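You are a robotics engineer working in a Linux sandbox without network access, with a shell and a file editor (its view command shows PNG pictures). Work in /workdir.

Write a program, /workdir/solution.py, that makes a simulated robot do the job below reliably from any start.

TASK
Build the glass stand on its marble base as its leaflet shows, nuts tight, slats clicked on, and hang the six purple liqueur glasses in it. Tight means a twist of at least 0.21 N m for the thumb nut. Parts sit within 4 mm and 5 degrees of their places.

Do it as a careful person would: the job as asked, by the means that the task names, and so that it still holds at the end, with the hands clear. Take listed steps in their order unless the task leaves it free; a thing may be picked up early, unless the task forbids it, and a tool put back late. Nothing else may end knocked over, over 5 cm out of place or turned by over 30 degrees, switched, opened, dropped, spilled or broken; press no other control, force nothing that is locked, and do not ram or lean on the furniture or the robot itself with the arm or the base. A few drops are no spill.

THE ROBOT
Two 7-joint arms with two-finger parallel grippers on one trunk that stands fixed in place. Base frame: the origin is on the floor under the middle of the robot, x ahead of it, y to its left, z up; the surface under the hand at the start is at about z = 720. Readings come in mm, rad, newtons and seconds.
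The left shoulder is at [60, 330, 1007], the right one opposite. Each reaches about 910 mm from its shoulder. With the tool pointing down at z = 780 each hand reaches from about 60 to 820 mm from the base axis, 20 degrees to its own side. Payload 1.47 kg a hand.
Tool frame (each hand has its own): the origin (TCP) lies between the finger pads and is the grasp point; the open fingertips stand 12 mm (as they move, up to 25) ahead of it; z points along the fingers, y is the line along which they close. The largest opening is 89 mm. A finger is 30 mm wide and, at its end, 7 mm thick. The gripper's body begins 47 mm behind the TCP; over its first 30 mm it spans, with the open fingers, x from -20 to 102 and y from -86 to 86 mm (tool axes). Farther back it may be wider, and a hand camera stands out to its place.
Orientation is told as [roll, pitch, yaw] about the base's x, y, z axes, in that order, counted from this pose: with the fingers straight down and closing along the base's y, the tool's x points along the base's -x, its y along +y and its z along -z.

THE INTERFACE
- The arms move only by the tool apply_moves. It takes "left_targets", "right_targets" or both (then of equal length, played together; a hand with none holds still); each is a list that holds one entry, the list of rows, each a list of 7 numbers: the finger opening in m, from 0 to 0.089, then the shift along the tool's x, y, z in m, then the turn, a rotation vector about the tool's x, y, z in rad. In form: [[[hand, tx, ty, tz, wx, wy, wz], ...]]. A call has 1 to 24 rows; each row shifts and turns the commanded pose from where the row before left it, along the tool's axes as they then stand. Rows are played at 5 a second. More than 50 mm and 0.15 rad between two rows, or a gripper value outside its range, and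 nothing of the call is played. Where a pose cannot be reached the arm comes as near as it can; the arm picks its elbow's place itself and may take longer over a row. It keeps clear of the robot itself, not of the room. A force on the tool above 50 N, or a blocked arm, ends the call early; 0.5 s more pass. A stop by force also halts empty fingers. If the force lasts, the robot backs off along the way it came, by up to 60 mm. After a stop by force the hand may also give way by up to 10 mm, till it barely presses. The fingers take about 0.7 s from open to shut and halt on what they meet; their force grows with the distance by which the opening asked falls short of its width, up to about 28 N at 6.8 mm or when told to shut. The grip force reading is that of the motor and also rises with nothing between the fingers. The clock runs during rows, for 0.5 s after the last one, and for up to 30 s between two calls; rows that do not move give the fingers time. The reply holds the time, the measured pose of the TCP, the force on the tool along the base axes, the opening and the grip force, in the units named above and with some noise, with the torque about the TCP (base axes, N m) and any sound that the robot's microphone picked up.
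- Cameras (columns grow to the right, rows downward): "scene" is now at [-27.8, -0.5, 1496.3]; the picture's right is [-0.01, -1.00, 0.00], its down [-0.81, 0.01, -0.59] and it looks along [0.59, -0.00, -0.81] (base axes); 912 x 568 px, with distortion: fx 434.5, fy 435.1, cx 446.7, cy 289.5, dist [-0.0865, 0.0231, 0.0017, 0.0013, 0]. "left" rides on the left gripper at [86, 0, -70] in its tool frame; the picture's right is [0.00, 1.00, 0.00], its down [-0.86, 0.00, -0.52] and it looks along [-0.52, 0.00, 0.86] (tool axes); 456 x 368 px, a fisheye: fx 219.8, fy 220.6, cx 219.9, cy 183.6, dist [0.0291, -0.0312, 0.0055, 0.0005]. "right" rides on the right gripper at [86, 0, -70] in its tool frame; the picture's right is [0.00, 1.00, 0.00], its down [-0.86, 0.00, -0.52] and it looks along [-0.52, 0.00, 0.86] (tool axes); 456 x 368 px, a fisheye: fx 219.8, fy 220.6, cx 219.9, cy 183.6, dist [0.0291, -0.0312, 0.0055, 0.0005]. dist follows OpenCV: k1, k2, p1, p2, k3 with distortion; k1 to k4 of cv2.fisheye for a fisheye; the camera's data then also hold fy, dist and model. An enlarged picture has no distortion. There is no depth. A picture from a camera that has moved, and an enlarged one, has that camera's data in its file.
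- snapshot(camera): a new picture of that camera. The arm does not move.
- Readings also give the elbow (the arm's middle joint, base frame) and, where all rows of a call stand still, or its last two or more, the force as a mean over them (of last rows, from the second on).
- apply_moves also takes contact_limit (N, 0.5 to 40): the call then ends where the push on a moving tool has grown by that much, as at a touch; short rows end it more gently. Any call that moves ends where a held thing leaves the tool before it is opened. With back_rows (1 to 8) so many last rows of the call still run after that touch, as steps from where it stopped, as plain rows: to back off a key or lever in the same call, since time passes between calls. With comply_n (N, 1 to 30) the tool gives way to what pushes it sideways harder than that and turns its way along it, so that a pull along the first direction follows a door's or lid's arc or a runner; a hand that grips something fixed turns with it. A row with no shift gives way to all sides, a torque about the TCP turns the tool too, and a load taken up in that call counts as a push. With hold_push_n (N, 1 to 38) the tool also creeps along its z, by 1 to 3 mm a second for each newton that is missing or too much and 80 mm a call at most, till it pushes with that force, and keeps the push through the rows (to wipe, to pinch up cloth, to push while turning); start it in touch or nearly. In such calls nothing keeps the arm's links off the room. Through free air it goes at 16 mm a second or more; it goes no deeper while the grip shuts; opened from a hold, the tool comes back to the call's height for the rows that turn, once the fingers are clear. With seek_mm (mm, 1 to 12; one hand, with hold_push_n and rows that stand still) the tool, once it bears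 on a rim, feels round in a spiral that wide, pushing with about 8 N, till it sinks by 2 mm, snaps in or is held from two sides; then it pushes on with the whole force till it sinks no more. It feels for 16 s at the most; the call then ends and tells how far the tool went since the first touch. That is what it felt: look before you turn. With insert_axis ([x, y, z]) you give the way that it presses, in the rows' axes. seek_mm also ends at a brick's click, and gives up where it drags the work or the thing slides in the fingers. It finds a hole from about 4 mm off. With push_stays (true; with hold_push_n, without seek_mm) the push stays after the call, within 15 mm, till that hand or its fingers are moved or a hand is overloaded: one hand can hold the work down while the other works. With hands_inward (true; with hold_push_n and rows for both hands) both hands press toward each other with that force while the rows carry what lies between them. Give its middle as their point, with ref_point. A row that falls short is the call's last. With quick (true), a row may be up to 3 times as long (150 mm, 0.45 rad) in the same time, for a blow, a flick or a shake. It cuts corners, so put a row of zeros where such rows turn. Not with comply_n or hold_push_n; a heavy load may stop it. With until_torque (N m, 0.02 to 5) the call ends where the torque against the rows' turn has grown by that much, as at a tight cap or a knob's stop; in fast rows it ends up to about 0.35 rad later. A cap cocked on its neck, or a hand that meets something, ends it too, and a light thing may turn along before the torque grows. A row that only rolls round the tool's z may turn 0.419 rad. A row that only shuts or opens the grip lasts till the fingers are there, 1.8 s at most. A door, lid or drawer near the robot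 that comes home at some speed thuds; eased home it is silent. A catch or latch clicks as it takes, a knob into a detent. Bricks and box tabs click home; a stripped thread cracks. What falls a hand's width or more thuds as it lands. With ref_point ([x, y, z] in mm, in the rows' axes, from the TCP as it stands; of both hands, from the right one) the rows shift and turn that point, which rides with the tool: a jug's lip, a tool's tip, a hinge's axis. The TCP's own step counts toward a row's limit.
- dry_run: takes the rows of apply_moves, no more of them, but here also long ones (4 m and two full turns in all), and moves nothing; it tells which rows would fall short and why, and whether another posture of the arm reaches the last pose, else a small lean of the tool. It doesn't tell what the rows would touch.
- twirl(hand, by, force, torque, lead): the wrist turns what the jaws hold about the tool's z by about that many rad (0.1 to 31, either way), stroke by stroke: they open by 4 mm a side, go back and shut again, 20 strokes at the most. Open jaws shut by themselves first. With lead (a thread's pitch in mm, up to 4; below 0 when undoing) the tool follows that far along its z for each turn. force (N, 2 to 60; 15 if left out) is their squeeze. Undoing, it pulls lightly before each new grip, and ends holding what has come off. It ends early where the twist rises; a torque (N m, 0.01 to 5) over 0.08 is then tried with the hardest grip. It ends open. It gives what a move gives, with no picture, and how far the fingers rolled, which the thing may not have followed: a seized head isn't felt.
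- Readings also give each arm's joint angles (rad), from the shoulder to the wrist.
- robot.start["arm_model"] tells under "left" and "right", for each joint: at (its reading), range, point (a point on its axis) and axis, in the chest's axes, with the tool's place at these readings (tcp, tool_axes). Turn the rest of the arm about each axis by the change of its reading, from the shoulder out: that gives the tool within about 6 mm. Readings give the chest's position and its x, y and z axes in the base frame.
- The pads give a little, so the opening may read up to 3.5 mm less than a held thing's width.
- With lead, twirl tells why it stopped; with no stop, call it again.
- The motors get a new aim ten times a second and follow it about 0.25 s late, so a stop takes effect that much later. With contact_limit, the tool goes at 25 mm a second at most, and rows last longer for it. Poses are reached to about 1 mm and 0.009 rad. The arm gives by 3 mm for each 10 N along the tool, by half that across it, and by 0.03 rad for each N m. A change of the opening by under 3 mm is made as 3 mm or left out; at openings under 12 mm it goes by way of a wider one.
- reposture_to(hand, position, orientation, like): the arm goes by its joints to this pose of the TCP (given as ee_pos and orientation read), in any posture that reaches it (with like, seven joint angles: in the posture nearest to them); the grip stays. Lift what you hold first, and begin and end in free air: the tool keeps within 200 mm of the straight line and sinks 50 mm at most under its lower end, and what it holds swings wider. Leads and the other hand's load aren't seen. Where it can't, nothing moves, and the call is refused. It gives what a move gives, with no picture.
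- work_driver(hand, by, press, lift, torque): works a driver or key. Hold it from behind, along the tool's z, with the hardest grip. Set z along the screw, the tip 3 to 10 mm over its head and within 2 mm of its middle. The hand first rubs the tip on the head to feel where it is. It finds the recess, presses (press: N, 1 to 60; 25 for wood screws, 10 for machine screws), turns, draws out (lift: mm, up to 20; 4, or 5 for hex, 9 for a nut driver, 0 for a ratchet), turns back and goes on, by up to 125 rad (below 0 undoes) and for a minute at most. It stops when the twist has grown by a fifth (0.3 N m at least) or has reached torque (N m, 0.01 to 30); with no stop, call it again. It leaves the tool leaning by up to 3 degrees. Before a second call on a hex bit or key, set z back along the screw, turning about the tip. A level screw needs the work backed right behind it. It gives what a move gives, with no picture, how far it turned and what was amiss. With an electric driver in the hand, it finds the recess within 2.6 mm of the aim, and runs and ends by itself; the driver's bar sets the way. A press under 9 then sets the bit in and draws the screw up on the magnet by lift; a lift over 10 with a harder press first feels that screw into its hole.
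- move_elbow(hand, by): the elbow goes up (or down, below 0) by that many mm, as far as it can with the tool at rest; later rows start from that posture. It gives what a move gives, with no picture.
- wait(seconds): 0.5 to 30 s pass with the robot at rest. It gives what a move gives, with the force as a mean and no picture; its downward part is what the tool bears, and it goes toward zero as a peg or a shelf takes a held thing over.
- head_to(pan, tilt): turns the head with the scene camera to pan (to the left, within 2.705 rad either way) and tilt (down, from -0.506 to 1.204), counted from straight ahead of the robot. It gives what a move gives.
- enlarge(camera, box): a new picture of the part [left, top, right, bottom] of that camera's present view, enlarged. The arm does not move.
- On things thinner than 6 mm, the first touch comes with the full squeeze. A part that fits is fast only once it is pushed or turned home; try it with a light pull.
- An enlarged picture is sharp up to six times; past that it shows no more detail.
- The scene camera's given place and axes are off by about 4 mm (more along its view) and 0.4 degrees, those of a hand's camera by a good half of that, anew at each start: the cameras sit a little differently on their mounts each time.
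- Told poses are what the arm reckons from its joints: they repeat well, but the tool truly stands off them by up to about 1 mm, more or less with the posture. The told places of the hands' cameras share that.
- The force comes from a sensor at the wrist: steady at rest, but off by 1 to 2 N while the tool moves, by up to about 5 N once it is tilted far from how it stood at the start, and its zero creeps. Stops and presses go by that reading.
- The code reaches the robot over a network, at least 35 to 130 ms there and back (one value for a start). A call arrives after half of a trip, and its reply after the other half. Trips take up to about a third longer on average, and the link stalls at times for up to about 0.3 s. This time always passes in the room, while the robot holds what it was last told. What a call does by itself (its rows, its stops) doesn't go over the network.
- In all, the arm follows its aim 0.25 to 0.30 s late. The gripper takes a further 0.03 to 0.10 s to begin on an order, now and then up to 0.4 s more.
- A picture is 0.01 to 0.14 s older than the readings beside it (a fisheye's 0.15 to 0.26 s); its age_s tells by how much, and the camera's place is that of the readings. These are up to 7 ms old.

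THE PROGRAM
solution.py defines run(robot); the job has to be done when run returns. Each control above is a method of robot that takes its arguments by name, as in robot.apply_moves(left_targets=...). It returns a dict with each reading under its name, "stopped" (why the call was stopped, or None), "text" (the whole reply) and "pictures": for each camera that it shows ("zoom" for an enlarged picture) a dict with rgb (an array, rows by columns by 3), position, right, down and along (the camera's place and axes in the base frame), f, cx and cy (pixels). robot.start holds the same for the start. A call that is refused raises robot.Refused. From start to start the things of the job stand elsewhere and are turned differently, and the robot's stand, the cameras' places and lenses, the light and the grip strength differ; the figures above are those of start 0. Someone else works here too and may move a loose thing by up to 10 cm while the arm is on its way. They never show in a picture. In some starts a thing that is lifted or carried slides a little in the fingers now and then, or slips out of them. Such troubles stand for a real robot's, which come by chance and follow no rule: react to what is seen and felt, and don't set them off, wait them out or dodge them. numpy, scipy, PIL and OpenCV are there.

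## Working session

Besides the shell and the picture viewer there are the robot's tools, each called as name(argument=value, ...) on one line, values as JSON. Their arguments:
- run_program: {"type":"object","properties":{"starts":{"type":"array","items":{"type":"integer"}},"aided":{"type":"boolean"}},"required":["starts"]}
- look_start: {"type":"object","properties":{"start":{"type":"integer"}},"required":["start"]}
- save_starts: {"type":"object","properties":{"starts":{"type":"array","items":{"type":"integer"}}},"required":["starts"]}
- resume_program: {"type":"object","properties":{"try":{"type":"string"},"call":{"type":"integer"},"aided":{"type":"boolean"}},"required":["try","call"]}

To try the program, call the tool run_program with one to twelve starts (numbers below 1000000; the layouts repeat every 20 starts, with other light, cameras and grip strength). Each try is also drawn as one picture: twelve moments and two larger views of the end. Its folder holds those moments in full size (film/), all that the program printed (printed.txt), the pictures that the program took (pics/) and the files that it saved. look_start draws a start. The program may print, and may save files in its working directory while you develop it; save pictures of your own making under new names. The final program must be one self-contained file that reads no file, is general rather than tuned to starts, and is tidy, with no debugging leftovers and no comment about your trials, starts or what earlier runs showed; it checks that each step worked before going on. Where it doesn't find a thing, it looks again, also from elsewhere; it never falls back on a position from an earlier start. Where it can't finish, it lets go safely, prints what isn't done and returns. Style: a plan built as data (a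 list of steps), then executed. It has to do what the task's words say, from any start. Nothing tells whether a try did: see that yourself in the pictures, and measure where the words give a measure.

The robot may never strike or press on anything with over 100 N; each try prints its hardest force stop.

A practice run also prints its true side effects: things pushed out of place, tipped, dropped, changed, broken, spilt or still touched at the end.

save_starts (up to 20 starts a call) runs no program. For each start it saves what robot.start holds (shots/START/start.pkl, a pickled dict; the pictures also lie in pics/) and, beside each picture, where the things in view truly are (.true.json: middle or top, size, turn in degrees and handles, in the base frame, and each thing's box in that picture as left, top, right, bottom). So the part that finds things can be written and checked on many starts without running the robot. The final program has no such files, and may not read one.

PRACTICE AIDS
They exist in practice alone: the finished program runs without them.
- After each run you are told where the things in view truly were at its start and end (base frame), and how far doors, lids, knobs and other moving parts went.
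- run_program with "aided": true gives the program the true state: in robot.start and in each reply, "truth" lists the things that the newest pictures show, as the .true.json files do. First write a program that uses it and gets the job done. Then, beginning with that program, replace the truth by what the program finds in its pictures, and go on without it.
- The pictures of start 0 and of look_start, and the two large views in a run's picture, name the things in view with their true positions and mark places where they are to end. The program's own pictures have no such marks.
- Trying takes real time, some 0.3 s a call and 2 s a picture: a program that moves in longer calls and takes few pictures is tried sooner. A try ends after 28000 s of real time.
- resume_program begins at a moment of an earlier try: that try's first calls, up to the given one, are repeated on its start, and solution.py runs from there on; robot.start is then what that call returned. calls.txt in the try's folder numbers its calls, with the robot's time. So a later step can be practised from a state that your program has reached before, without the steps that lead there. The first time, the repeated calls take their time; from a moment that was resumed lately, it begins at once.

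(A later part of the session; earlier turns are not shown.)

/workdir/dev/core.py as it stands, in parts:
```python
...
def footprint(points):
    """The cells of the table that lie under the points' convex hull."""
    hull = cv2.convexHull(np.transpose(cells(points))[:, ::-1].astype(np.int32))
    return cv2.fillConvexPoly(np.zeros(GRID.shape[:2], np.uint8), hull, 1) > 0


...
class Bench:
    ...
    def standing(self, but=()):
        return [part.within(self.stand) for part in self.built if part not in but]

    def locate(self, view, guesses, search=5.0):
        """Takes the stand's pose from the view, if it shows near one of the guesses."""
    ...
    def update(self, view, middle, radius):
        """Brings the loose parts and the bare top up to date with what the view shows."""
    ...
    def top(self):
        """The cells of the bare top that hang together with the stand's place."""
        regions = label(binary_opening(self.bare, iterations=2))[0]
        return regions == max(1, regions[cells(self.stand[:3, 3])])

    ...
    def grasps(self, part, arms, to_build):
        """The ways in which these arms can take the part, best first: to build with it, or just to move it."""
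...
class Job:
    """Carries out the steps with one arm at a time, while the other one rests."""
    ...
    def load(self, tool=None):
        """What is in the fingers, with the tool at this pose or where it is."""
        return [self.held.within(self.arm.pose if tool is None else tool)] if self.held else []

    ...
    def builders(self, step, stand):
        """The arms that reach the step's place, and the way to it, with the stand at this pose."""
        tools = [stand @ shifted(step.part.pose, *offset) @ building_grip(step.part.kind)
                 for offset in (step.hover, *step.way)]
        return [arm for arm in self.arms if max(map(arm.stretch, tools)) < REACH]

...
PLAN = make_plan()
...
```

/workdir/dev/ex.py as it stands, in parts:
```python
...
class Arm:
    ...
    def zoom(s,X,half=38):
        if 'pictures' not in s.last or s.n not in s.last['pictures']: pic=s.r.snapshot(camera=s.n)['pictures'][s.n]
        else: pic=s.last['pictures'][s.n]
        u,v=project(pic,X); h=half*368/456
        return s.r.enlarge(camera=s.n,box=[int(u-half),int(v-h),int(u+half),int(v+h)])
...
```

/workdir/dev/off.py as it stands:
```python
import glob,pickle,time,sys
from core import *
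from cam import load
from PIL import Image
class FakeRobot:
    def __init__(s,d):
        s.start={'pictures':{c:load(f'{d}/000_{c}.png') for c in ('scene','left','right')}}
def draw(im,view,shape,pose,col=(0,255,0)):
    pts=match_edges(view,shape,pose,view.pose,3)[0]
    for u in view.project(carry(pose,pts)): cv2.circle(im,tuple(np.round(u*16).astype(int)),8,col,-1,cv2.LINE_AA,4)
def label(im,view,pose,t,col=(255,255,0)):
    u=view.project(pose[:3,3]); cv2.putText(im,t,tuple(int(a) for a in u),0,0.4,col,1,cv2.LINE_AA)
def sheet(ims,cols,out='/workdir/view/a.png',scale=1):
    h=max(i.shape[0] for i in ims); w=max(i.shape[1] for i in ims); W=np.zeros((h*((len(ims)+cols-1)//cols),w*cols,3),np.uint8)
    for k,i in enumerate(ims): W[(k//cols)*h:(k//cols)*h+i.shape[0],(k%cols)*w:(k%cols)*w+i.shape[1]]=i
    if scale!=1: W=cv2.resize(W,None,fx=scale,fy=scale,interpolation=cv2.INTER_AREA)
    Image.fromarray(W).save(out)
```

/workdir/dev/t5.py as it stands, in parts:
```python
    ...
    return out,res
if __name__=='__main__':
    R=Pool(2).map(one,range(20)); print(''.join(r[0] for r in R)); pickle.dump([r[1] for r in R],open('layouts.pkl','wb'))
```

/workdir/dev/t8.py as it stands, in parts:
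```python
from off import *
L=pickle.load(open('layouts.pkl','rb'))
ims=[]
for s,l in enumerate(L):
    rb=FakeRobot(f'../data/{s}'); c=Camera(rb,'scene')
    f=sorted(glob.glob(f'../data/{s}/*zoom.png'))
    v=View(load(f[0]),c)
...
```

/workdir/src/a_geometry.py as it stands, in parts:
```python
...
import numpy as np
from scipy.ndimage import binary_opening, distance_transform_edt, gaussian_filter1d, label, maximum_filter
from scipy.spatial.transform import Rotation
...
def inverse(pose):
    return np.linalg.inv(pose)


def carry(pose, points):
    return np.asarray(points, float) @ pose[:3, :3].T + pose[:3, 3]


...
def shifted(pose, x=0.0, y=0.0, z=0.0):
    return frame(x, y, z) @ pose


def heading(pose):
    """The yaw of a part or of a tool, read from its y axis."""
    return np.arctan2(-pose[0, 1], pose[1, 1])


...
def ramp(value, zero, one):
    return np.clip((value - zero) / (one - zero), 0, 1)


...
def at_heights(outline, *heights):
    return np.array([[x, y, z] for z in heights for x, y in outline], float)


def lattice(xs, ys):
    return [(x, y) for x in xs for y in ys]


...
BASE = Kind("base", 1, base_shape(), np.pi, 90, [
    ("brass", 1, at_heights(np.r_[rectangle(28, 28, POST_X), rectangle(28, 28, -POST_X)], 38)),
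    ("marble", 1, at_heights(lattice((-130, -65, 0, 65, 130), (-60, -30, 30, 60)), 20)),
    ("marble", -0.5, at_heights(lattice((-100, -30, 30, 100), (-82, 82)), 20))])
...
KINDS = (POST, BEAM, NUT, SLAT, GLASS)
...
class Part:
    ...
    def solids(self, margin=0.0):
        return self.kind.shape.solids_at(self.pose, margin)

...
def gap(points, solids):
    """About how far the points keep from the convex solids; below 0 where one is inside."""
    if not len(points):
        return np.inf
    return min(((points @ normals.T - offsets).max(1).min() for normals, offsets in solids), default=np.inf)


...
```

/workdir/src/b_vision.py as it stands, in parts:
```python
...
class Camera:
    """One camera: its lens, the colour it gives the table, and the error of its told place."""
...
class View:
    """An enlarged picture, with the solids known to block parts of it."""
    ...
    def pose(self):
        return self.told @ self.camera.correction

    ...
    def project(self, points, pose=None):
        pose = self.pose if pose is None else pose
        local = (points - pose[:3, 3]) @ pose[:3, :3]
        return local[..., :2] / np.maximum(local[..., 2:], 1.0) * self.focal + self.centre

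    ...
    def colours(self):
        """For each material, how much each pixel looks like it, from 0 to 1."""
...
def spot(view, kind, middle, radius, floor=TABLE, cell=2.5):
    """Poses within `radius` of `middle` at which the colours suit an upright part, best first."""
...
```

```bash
            entry = Part(kind, bench.stand @ shifted(step.part.pose, *step.hover))
            blockers = [part for part in bench.loose if gap(part.cloud, entry.solids()) < 8]

            def cost(part):
                grasps = bench.grasps(part, arms, True)
                sideways = abs(carry(inverse(bench.stand), part.pose[:3, 3])[1])
                return ((grasps[0].cost if grasps else 60) + sideways / 15 + 20 * ramp(part.quality / kind.sure, 1.3, 1)
                        - 100 * (part in blockers))

            part = min(parts, key=cost)
            blockers = [other for other in blockers if other is not part]
            if blockers:
                self.set_aside(blockers[0], False)
            elif self.take(part, arms, True):
                return
        raise Trouble(f"no {kind.name} could be picked up")

    def mount(self, step):
        """Fetches a part, measures its place, puts it there and makes sure that it stays."""
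        bench, kind = self.bench, step.part.kind
        if self.held and (self.held.kind is not kind or self.misses > 1):
            self.put_down()
        if not self.held:
            self.fetch(step)
        self.misses += 1
        arm = self.arm
        turned = min((pose for pose in alike(step.part) if kind is not GLASS or abs(pose[0, 0]) < 0.01),
                     key=lambda pose: 50 * (not arm.reaches(bench.stand @ pose @ inverse(self.held.pose)))
                     + strain(arm, bench.stand @ pose @ inverse(self.held.pose)))

        def tool(offset):
            return bench.stand @ shifted(turned, *offset) @ inverse(self.held.pose)

        self.fly(tool(step.hover))
        view = arm.look(np.r_[self.load()[0].cloud, around(tool((0, 0, 0))[:3, 3], 90, TABLE, CRUISE - 20)])
        self.check_hold(view)
        if not bench.locate(view.past(self.load()), [bench.stand]):
            raise Trouble("the stand is not where it was")
        self.feel_to(arm.leaned(tool(step.hover)), 3)
        self.aim(step, tool(step.hover))
        self.seat(step, [tool(offset) for offset in step.way], tool((0, 0, 0)))
        self.release()
        bench.built.append(step.part)
        self.move(arm.leaned(shifted(arm.pose, z=45)), 10)
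        if kind is not NUT and not self.in_place(step.part):
            bench.built.remove(step.part)
            raise Trouble(f"the {kind.name} is not in its place")

    def aim(self, step, hover):
        """Measures the step's guides and the held part with the same camera, so that its errors cancel."""
        bench, arm, views = self.bench, self.arm, []
        guides, place = joined(step.guides), step.part.within(bench.stand)
        marks = carry(bench.stand, guides.cloud)
        marks = marks[np.linalg.norm(marks - place.pose[:3, 3] * [1, 1, 0] - [0, 0, marks[:, 2].max()], axis=1)
                      < place.kind.radius + 35]
        for offset in step.glances:
            self.move(self.aloft(hover @ frame(*offset), self.load(hover)[0].cloud[:, 2].min()), 20)
            views.append(arm.look(marks).past(self.load() + bench.standing(step.guides)))
        if views:
            self.move(hover, 20)
        view = arm.look(np.r_[marks, self.load()[0].cloud])
        self.check_hold(view)
        views = views or [view.past(self.load() + bench.standing(step.guides))]
        result = fit(guides, bench.stand, views, (2, 2, 0, 0, 0, 0.0 if place.kind is NUT else 0.01), 3)
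        if result.quality < 0.4:
            raise Trouble("its place is not to be made out")
        bench.stand = result.pose

    def seat(self, step, way, home):
        """Takes the held part along the way and lowers it home; where it does not go, backs out again."""
        arm, heard = self.arm, ""

        def height():
            self.check_grip()
            return arm.pose[2, 3] - home[2, 3] - step.touch

        arm.settle(way[0])
        arrived = all(self.move(tool, 5, contact_limit=3) for tool in way[1:])
        if arrived:
            arm.settle(way[-1])
            self.move(shifted(home, z=-3), 3, contact_limit=4)
            heard += arm.text
            if height() > 2.5 and step.pushes:
                arm.stay(8, hold_push_n=step.pushes[0], seek_mm=3)
                heard += arm.text
        if not arrived or height() > 2.5:
            for tool in way[::-1] if arrived else way[:1]:
                self.move(tool, 5)
            raise Trouble("it does not go in")
        for force in step.pushes:
            if "snap" not in heard:
                arm.stay(6, hold_push_n=force)
                heard += arm.text
        if len(step.pushes) > 1 and "snap" not in heard:
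            print("No click was heard.")

    def in_place(self, part):
        seen, place = self.measure(part), self.bench.stand @ part.pose
        top = (0, 0, part.kind.height)
        return (seen.quality > 0.8 * part.kind.sure and lean(seen.pose) < 0.07
                and np.linalg.norm(carry(seen.pose, top) - carry(place, top)) < 3.5)

    def tighten(self, step):
        """Spins the nut down its stud, setting the hand over the stud anew every two turns."""
        nut = self.bench.stand @ step.part.pose
        centre = nut[:3, 3] + [0, 0, 9.5 + fingertip(28)]
        if self.arm.stretch(tool_at(centre, 0)) > REACH:
            self.use(min(self.arms, key=lambda arm: arm.stretch(tool_at(centre, 0))))
        arm = self.arm
        if apart(arm.pose, nut) > 15:
            self.fly(tool_at(centre, arm.azimuth(centre) + arm.side))
        arm.grip(38)
        self.feel_to(tool_at(centre, heading(arm.pose)))
        stops = 0
        for _ in range(9):
            arm.settle(tool_at(centre, heading(arm.pose)), 0.6)
            arm.read(self.robot.twirl(hand=arm.name, by=12.0, lead=THREAD_PITCH, torque=NUT_TORQUE))
            arm.opening = arm.width
            stops = stops + 1 if "torque asked for" in (arm.stopped or "") else 0
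            if stops == 2:
                break
        self.move(arm.leaned(shifted(arm.pose, z=35)), 10)
        if stops < 2 or not self.in_place(step.part):
            raise Trouble("the nut has not come down tight")

    def inspect(self, step):
        """Looks once more at every glass, and hangs up again any that has gone."""
        for step in PLAN:
            if step.way and step.part.kind is GLASS:
                place = self.bench.stand @ step.part.pose
                self.fly(tool_at(place[:3, 3], heading(self.arm.pose)))
                if step.part not in self.bench.built or not self.in_place(step.part):
                    print(f"Not sure of the step to {step.name}.")

    def finish(self, step=None):
        """Puts down what is still held and takes the hands clear of the work."""
        if self.held:
            self.put_down()
        self.park()


# ------------------------------------------------------------------------------------------- the plan

def make_plan():
    base, beam = Part(BASE, frame()), Part(BEAM, frame(z=POST_TOP))
    posts = {end: Part(POST, frame(x, 0, SLAB_TOP)) for end, x in (("far", POST_X), ("near", -POST_X))}
    slats = [Part(SLAT, frame(x, 0, BEAM_TOP)) for x in TENON_X]
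    steps = [Step("find the kit", Job.prepare), Step("check the hand cameras", Job.calibrate),
             Step("bring the base within reach", Job.bring_near)]
    for end, post in posts.items():
        steps.append(Step(f"stand the {end} post in its socket", Job.mount, post, (FOUNDATION,),
                          hover=(0, 0, 45), way=[(0, 0, 24)], pushes=(12,)))
    steps.append(Step("lay the beam on the studs", Job.mount, beam, tuple(posts.values()), hover=(0, 0, 45),
                      way=[(0, 0, 35)], pushes=(10,), glances=[(-90, 45, 0), (30, 45, 0)]))
    for end, post in posts.items():
        nut = Part(NUT, shifted(post.pose, z=BEAM_TOP - SLAB_TOP))
        steps.append(Step(f"set the {end} nut on its stud", Job.mount, nut, (post,),
                          hover=(0, 0, 28), way=[(0, 0, 17)], touch=7.6, pushes=(4,)))
        steps.append(Step(f"tighten the {end} nut", Job.tighten, nut))
    for number, slat in enumerate(slats, 1):
        steps.append(Step(f"click on slat {number}", Job.mount, slat, (beam,),
                          hover=(0, 0, 26), way=[(0, 0, 18)], touch=1.3, pushes=(12, 20, 29, 38)))
    for (name, side), (number, x) in product((("right", -1), ("left", 1)), enumerate(GLASS_X)):
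        entry = (0, 46 * side, 12)
        steps.append(Step(f"hang glass {number + 1} on the {name}", Job.mount,
                          Part(GLASS, frame(x, GLASS_Y * side, GLASS_Z)), tuple(slats[number:number + 2]),
                          hover=entry, way=[entry, (0, 0, 12)], touch=5))
    return steps + [Step("check the glasses", Job.inspect), Step("take the hands clear", Job.finish)]


PLAN = make_plan()


def run(robot):
    job = Job(robot)
    for index, step in enumerate(PLAN):
        try:
            job.perform(step)
        except Trouble:
            print("Not done: " + "; ".join(step.name for step in PLAN[index:-1]) + ".")
            try:
                job.finish()
            except (Trouble, robot.Refused) as trouble:
                print(f"While stopping: {trouble}.")
            return
    print("The stand is built and the six glasses hang in it.")
E
python - <<'E'
p='/workdir/src/d_bench.py'; s=open(p).read()
s=s.replace("self.built = [Part(BASE, frame())]","self.built = [FOUNDATION]").replace("CELL = 5.0\n","FOUNDATION = Part(BASE, frame())\nCELL = 5.0\n")
open(p,'w').write(s)
p='/workdir/src/e_job.py'; s=open(p).read()
s=s.replace("    base, beam = Part(BASE, frame()), Part(BEAM, frame(z=POST_TOP))\n","    beam = Part(BEAM, frame(z=POST_TOP))\n")
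s=s.replace("self.arms[position[1] < 0]","self.arms[int(position[1] < 0)]").replace("""self.arms[sum(part.pose[1, 3] - bench.stand[1, 3] for part in bench.loose
                                     if part.kind is kind) < 0]""","""self.arms[int(sum(part.pose[1, 3] - bench.stand[1, 3] for part in bench.loose
                                         if part.kind is kind) < 0)]""")
open(p,'w').write(s)
E
dev/build.sh && wc -l solution.py
```

```text
1443 solution.py
```

```bash
cd /workdir/dev && cat > t9.py <<'E'
from off import *
from multiprocessing import Pool
np.set_printoptions(precision=1,suppress=True,linewidth=200)
def one(s):
    rb=FakeRobot(f'../data/{s}'); st=pickle.load(open(f'../shots/{s}/start.pkl','rb')); st['pictures']=rb.start['pictures']; rb.start=st
    J=Job(rb); C={'scene':J.scene,'left':J.arms[0].camera,'right':J.arms[1].camera}
    f=sorted(glob.glob(f'../data/{s}/*zoom.png'))
    V=[View(load(x),C[n]) for x,n in zip(f,['scene']*3+['left']*2+['right']*2)]
    b=J.bench; t=time.time()
    ok=b.locate(V[0],spot(V[0],BASE,(520,50),320,cell=4)[:3])
    out=f'{s} base {ok} {b.stand[:2,3]} {heading(b.stand):.2f} t{time.time()-t:.1f}'
    for v in V[:3]:
        t=time.time(); b.update(v,b.stand[:3,3],440); out+=f' t{time.time()-t:.1f}'
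    out+='\n   '+' | '.join(k.name+' '+' '.join('%d'%(100*p.quality) for p in b.loose if p.kind is k) for k in KINDS)
    L=pickle.load(open('layouts.pkl','rb'))[s]
    im=np.dstack([b.bare*100+b.top()*100]*3).astype(np.uint8)
    for p in b.loose: im[footprint(p.cloud)]=dict(post=(255,0,0),beam=(255,128,0),nut=(255,255,0),slat=(0,255,255),glass=(255,0,255))[p.kind.name]
    im[footprint(b.standing()[0].cloud)]=255
    im=cv2.resize(im[::-1,::-1].copy(),None,fx=1.6,fy=1.6,interpolation=cv2.INTER_NEAREST); cv2.putText(im,str(s),(4,16),0,0.6,(255,255,0),2)
    out+='\n   '
    t=time.time()
    for step in PLAN:
        if step.way:
            k=step.part.kind; arms=J.builders(step,b.stand) or J.arms
            if not J.builders(step,b.stand): out+='(FAR)'
            parts=[p for p in b.loose if p.kind is k]
            if not parts: out+=f'{k.name}:none '; b.built.append(step.part); continue
            entry=Part(k,b.stand@shifted(step.part.pose,*step.hover)); bl=[p for p in b.loose if gap(p.cloud,entry.solids())<8]
            def cost(part):
                g=b.grasps(part,arms,True); sw=abs(carry(inverse(b.stand),part.pose[:3,3])[1])
                return (g[0].cost if g else 60)+sw/15+20*ramp(part.quality/k.sure,1.3,1)-100*(part in bl)
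            p=min(parts,key=cost); g=b.grasps(p,arms,True)
            if [x for x in bl if x is not p]: out+='(LANE)'
            if not g: g=b.grasps(p,J.arms,False); out+='(MOVE)'
            out+=f'{k.name[0]}{g[0].arm.name[0].upper()}{g[0].room:.0f}'+('!'+(g[0].nearest.kind.name if g[0].nearest else 'fixed') if g[0].room<3 else '')+' ' if g else k.name+':NOGRASP '
            b.loose.remove(p); b.built.append(step.part)
    return out+f' t{time.time()-t:.1f}\n',im
if __name__=='__main__':
    R=Pool(2).map(one,[int(a) for a in sys.argv[1:]] or range(20)); print(''.join(r[0] for r in R)); sheet([r[1] for r in R],4)
E
time OMP_NUM_THREADS=1 python t9.py
```

```text
0 base True [565.   -4.1] 0.05 t0.1 t1.3 t1.4 t1.1
   post 90 84 | beam 91 58 57 | nut 89 69 | slat 92 92 90 85 | glass 95 94 78 78 89 88
   (FAR)pL15 pL42 bR4 (FAR)nL4 nL4 sR27 sR27 sR68 sR65 gR25 gL3 gL14 gL48 gL21 gL66  t1.6
1 base True [387.5  71.6] 0.03 t0.1 t1.4 t1.4 t1.4
   post 73 82 | beam 90 61 58 56 | nut 89 96 | slat 82 79 76 76 | glass 92 92 91 90 88 97
   pL13 pL44 bR4 nL36 nL24 sR28 sR33 sR68 sR68 gL16 gL19 gL15 gL14 gL20 gL75  t2.2
2 base True [420.4  78.4] 0.01 t0.1 t1.4 t1.4 t1.4
   post 90 83 | beam 94 64 60 56 | nut 97 80 | slat 93 93 92 80 | glass 94 93 92 91 83 83
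   pL58 pL64 bR5 nL4 nL0!fixed sR48 sR45 sR40 sR57 gL11 gL32 gL16 gL21 gL34 gL78  t1.8
3 base True [466.5 -37.8] 0.00 t0.1 t1.3 t1.4 t1.4
   post 90 91 | beam 90 | nut 85 80 | slat 93 91 90 89 | glass 94 92 92 91 90 89
   pL20 pL39 bR2!fixed nR28 nL4 sR68 sR50 sR34 sR68 gL18 gL21 gL15 gL25 gL69 gL110  t1.6
4 base True [464.2 143.8] -0.02 t0.1 t1.4 t1.4 t1.5
   post 86 79 | beam 94 64 60 56 | nut 96 95 | slat 93 92 92 88 | glass 99 97 96 88 87 87
   pL41 pL42 bL5 nL8 nL4 sR37 sR36 sR54 sR68 gL23 gL11 gL6 gL18 gL21 gL57  t2.0
5 base True [516.9 -23.9] -0.10 t0.1 t1.1 t1.2 t1.0
   post 85 81 | beam 93 55 | nut 92 89 | slat 95 94 93 92 | glass 96 89 81 81 87 87
   pL22 pL44 bR5 nR24 nL12 sR35 sR28 sR56 sR66 gL9 gL18 gL18 gL36 gL57 gL61  t1.6
6 base True [487.   32.5] -0.01 t0.1 t1.2 t1.4 t1.4
   post 84 84 | beam 94 56 55 | nut 91 88 | slat 96 93 90 85 | glass 98 97 93 93 91 86
   pL15 pL18 bR5 nL7 nL21 sR37 sR41 sR65 sR68 gL17 gL18 gL15 gL30 gL75 gL120  t1.7
7 base True [485.3 -50.8] 0.01 t0.1 t1.3 t1.2 t1.2
   post 87 86 | beam 92 | nut 79 | slat 91 84 80 79 | glass 98 94 92 91 88 88
   pL25 pL17 bR24 nL16 nut:none sR30 sR35 sR58 sR68 gL17 gL14 gL18 gL46 gL37 gL66  t2.0
8 base True [453.4  70. ] 0.02 t0.1 t1.4 t1.4 t1.5
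   post 88 81 | beam 91 69 64 58 | nut 91 86 | slat 99 94 90 85 | glass 99 94 94 92 90 86
   pL16 pL25 bR4 nL4 nL33 sR31 sR25 sR48 sR68 gL17 gL15 gL18 gL15 gL48 gL78  t2.2
9 base True [486.6  11.5] 0.00 t0.1 t1.3 t1.5 t1.1
   post 78 90 | beam 65 56 | nut 91 96 | slat 98 97 87 78 | glass 99 98 97 93 89 87
   pL25 pL25 bR4 nR24 nL22 sR28 sR36 sR45 sR51 gL19 gL18 gL32 gL45 gL68 gL132  t1.6
10 base True [568.2 -25. ] 0.03 t0.1 t1.4 t1.6 t1.6
   post 78 71 | beam 92 56 55 | nut 95 90 52 | slat 94 92 91 80 | glass 93 92 89 87 83 79
   (MOVE)pL0!post pL35 bR5 (FAR)nL11 nL7 sR32 sR36 sR63 (MOVE)sR30 gR21 gL10 gL17 gL46 gL17 gL75  t1.7
11 base True [456.2 130.5] -0.09 t0.1 t1.4 t1.5 t1.5
   post 86 76 | beam 90 63 59 57 | nut 98 96 | slat 92 91 85 71 | glass 96 94 93 93 90 90
   pL14 pL25 bL4 nL4 nL13 sR31 sR50 sR52 sR65 gL18 gL19 gL25 gL44 gL30 gL61  t1.9
12 base True [579.  -29.6] 0.07 t0.1 t1.4 t1.4 t1.0
   post 78 72 | beam 92 55 55 | nut 94 90 | slat 96 95 90 89 | glass 95 93 85 80 99 98
   (FAR)pL28 pL37 bR5 (FAR)nL28 nL4 sR40 sR25 sR25 sR49 gR13 gL20 gL18 gL29 gL51 gL81  t1.7
13 base True [541.3 122. ] 0.04 t0.1 t1.6 t1.6 t1.6
   post 77 76 | beam 94 61 60 55 | nut 92 91 | slat 95 93 92 86 | glass 98 95 95 94 91 86
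   pL12 pL12 bL5 nL14 nL12 sL25 sR43 sR36 sR57 gL20 gL18 gL16 gL30 gL29 gL120  t1.8
14 base True [493.1  -6. ] -0.02 t0.1 t1.5 t1.3 t1.4
   post 82 78 | beam 92 61 | nut 89 85 | slat 94 92 90 88 | glass 92 90 86 81 80 82
   pL25 pL25 bR5 nL0!glass nR0!fixed sR26 sR46 sR64 sR68 gL18 gL17 gL18 gL32 gL28 gL80  t2.0
15 base True [423.3  23.7] 0.02 t0.1 t1.4 t1.4 t1.5
   post 88 76 | beam 87 | nut 91 85 | slat 93 92 91 82 | glass 98 94 91 89 88 81
   pL32 pL25 bR15 nL16 nL52 sR46 sR30 sR68 sR68 gL16 gL17 gL18 gL17 gL57 gL137  t1.9
16 base True [423.1 -20. ] 0.00 t0.1 t1.3 t1.3 t1.0
   post 83 80 | beam 88 | nut 83 81 | slat 94 94 90 89 | glass 94 88 84 97 90 84
   pL17 pL13 bR11 nL18 nL4 sR34 sR68 sR68 sR68 gL14 gL15 gL19 gL30 gL62 gL88  t1.8
17 base True [503.9  52.1] -0.01 t0.1 t1.4 t1.5 t1.5
   post 85 80 | beam 77 59 | nut 91 89 | slat 96 92 91 88 | glass 98 98 96 96 90 90
   pL35 pL21 bR4 nL4 nL4 sR47 sR50 sR68 sR68 gL34 gL18 gL14 gL30 gL30 gL68  t1.9
18 base True [484.3 -10.7] 0.11 t0.1 t1.4 t1.4 t0.7
   post 81 79 | beam 85 55 | nut 94 93 | slat 96 95 91 72 | glass 97 96 94 89 87 85
   pL25 pL25 bR5 nL18 nL5 sR25 sR36 sR65 sR68 gL20 gL18 gL14 gL27 gL71 gL120  t1.6
19 base True [457.  88.] -0.02 t0.1 t1.2 t1.2 t1.2
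   post 84 73 | beam 91 65 61 58 | nut 85 61 | slat 92 89 89 76 | glass 96 95 95 95 93 90
   pL14 pL32 bR4 nL8 nL0!glass sR36 sR27 sR46 sR68 gL20 gL14 gL15 gL18 gL46 gL32  t2.0

real	1m7.128s
user	2m2.133s
sys	0m0.781s
```

View /workdir/view/a.png

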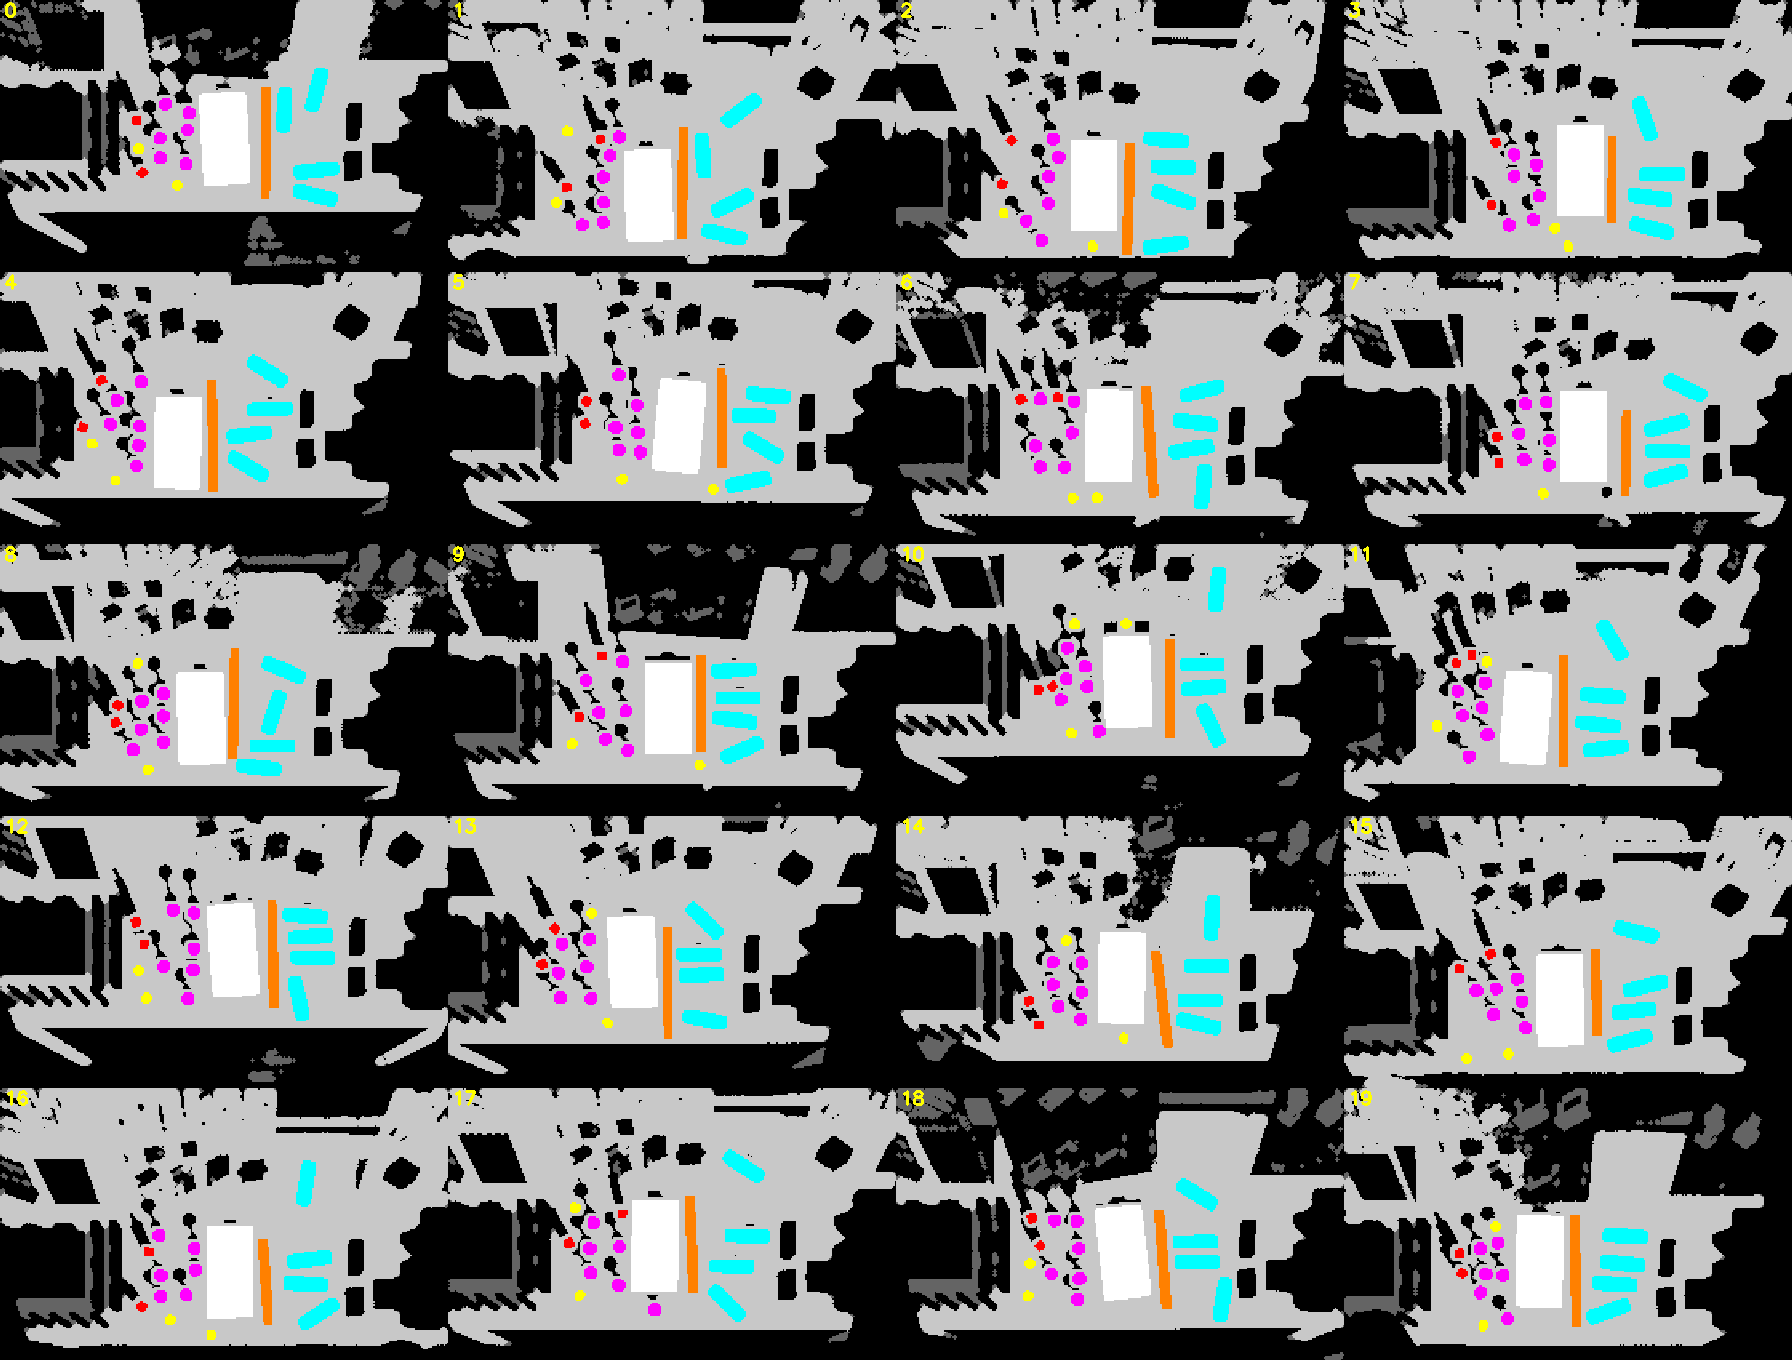

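```bash
cd /workdir/dev && cat > t10.py <<'E'
from off import *
L=pickle.load(open('layouts.pkl','rb'))
ims=[]
for s,l in enumerate(L):
    rb=FakeRobot(f'../data/{s}'); c=Camera(rb,'scene')
    f=sorted(glob.glob(f'../data/{s}/*zoom.png'))
    v=View(load(f[0]),c)
    light=cv2.GaussianBlur(v.lab[...,0],(0,0),1.0)
    k=np.ones((5,5),np.uint8)
    g=(cv2.dilate(light,k)-cv2.erode(light,k))/(light+20)
    plain=(g<float(sys.argv[1]))&(v.colours['table']>0.3)|((light>93)&(g<0.06))
    lab,n=label_(binary_opening(plain,iterations=2)) if 0 else __import__('scipy.ndimage').ndimage.label(binary_opening(plain,iterations=2))
    ring=carry(l['base'],at_heights(lattice(range(-170,140,10),(-85,85,-130,130)),0)); u=np.clip(v.project(ring),0,v.size-1).astype(int)
    cnt=np.bincount(lab[u[:,1],u[:,0]],minlength=n+1); cnt[0]=0
    m=np.isin(lab,np.flatnonzero(cnt>=3))
    im=v.rgb.copy(); im[m]=im[m]*0.6+np.array([0,100,0]); im[plain&~m]=im[plain&~m]*0.7+np.array([0,0,70])
    cv2.putText(im,str(s),(4,26),0,1,(255,255,0),2); ims.append(im)
print(ims[0].shape); sheet(ims,4,scale=0.52)
E
python t10.py 0.07
```

```text
(572, 912, 3)
```

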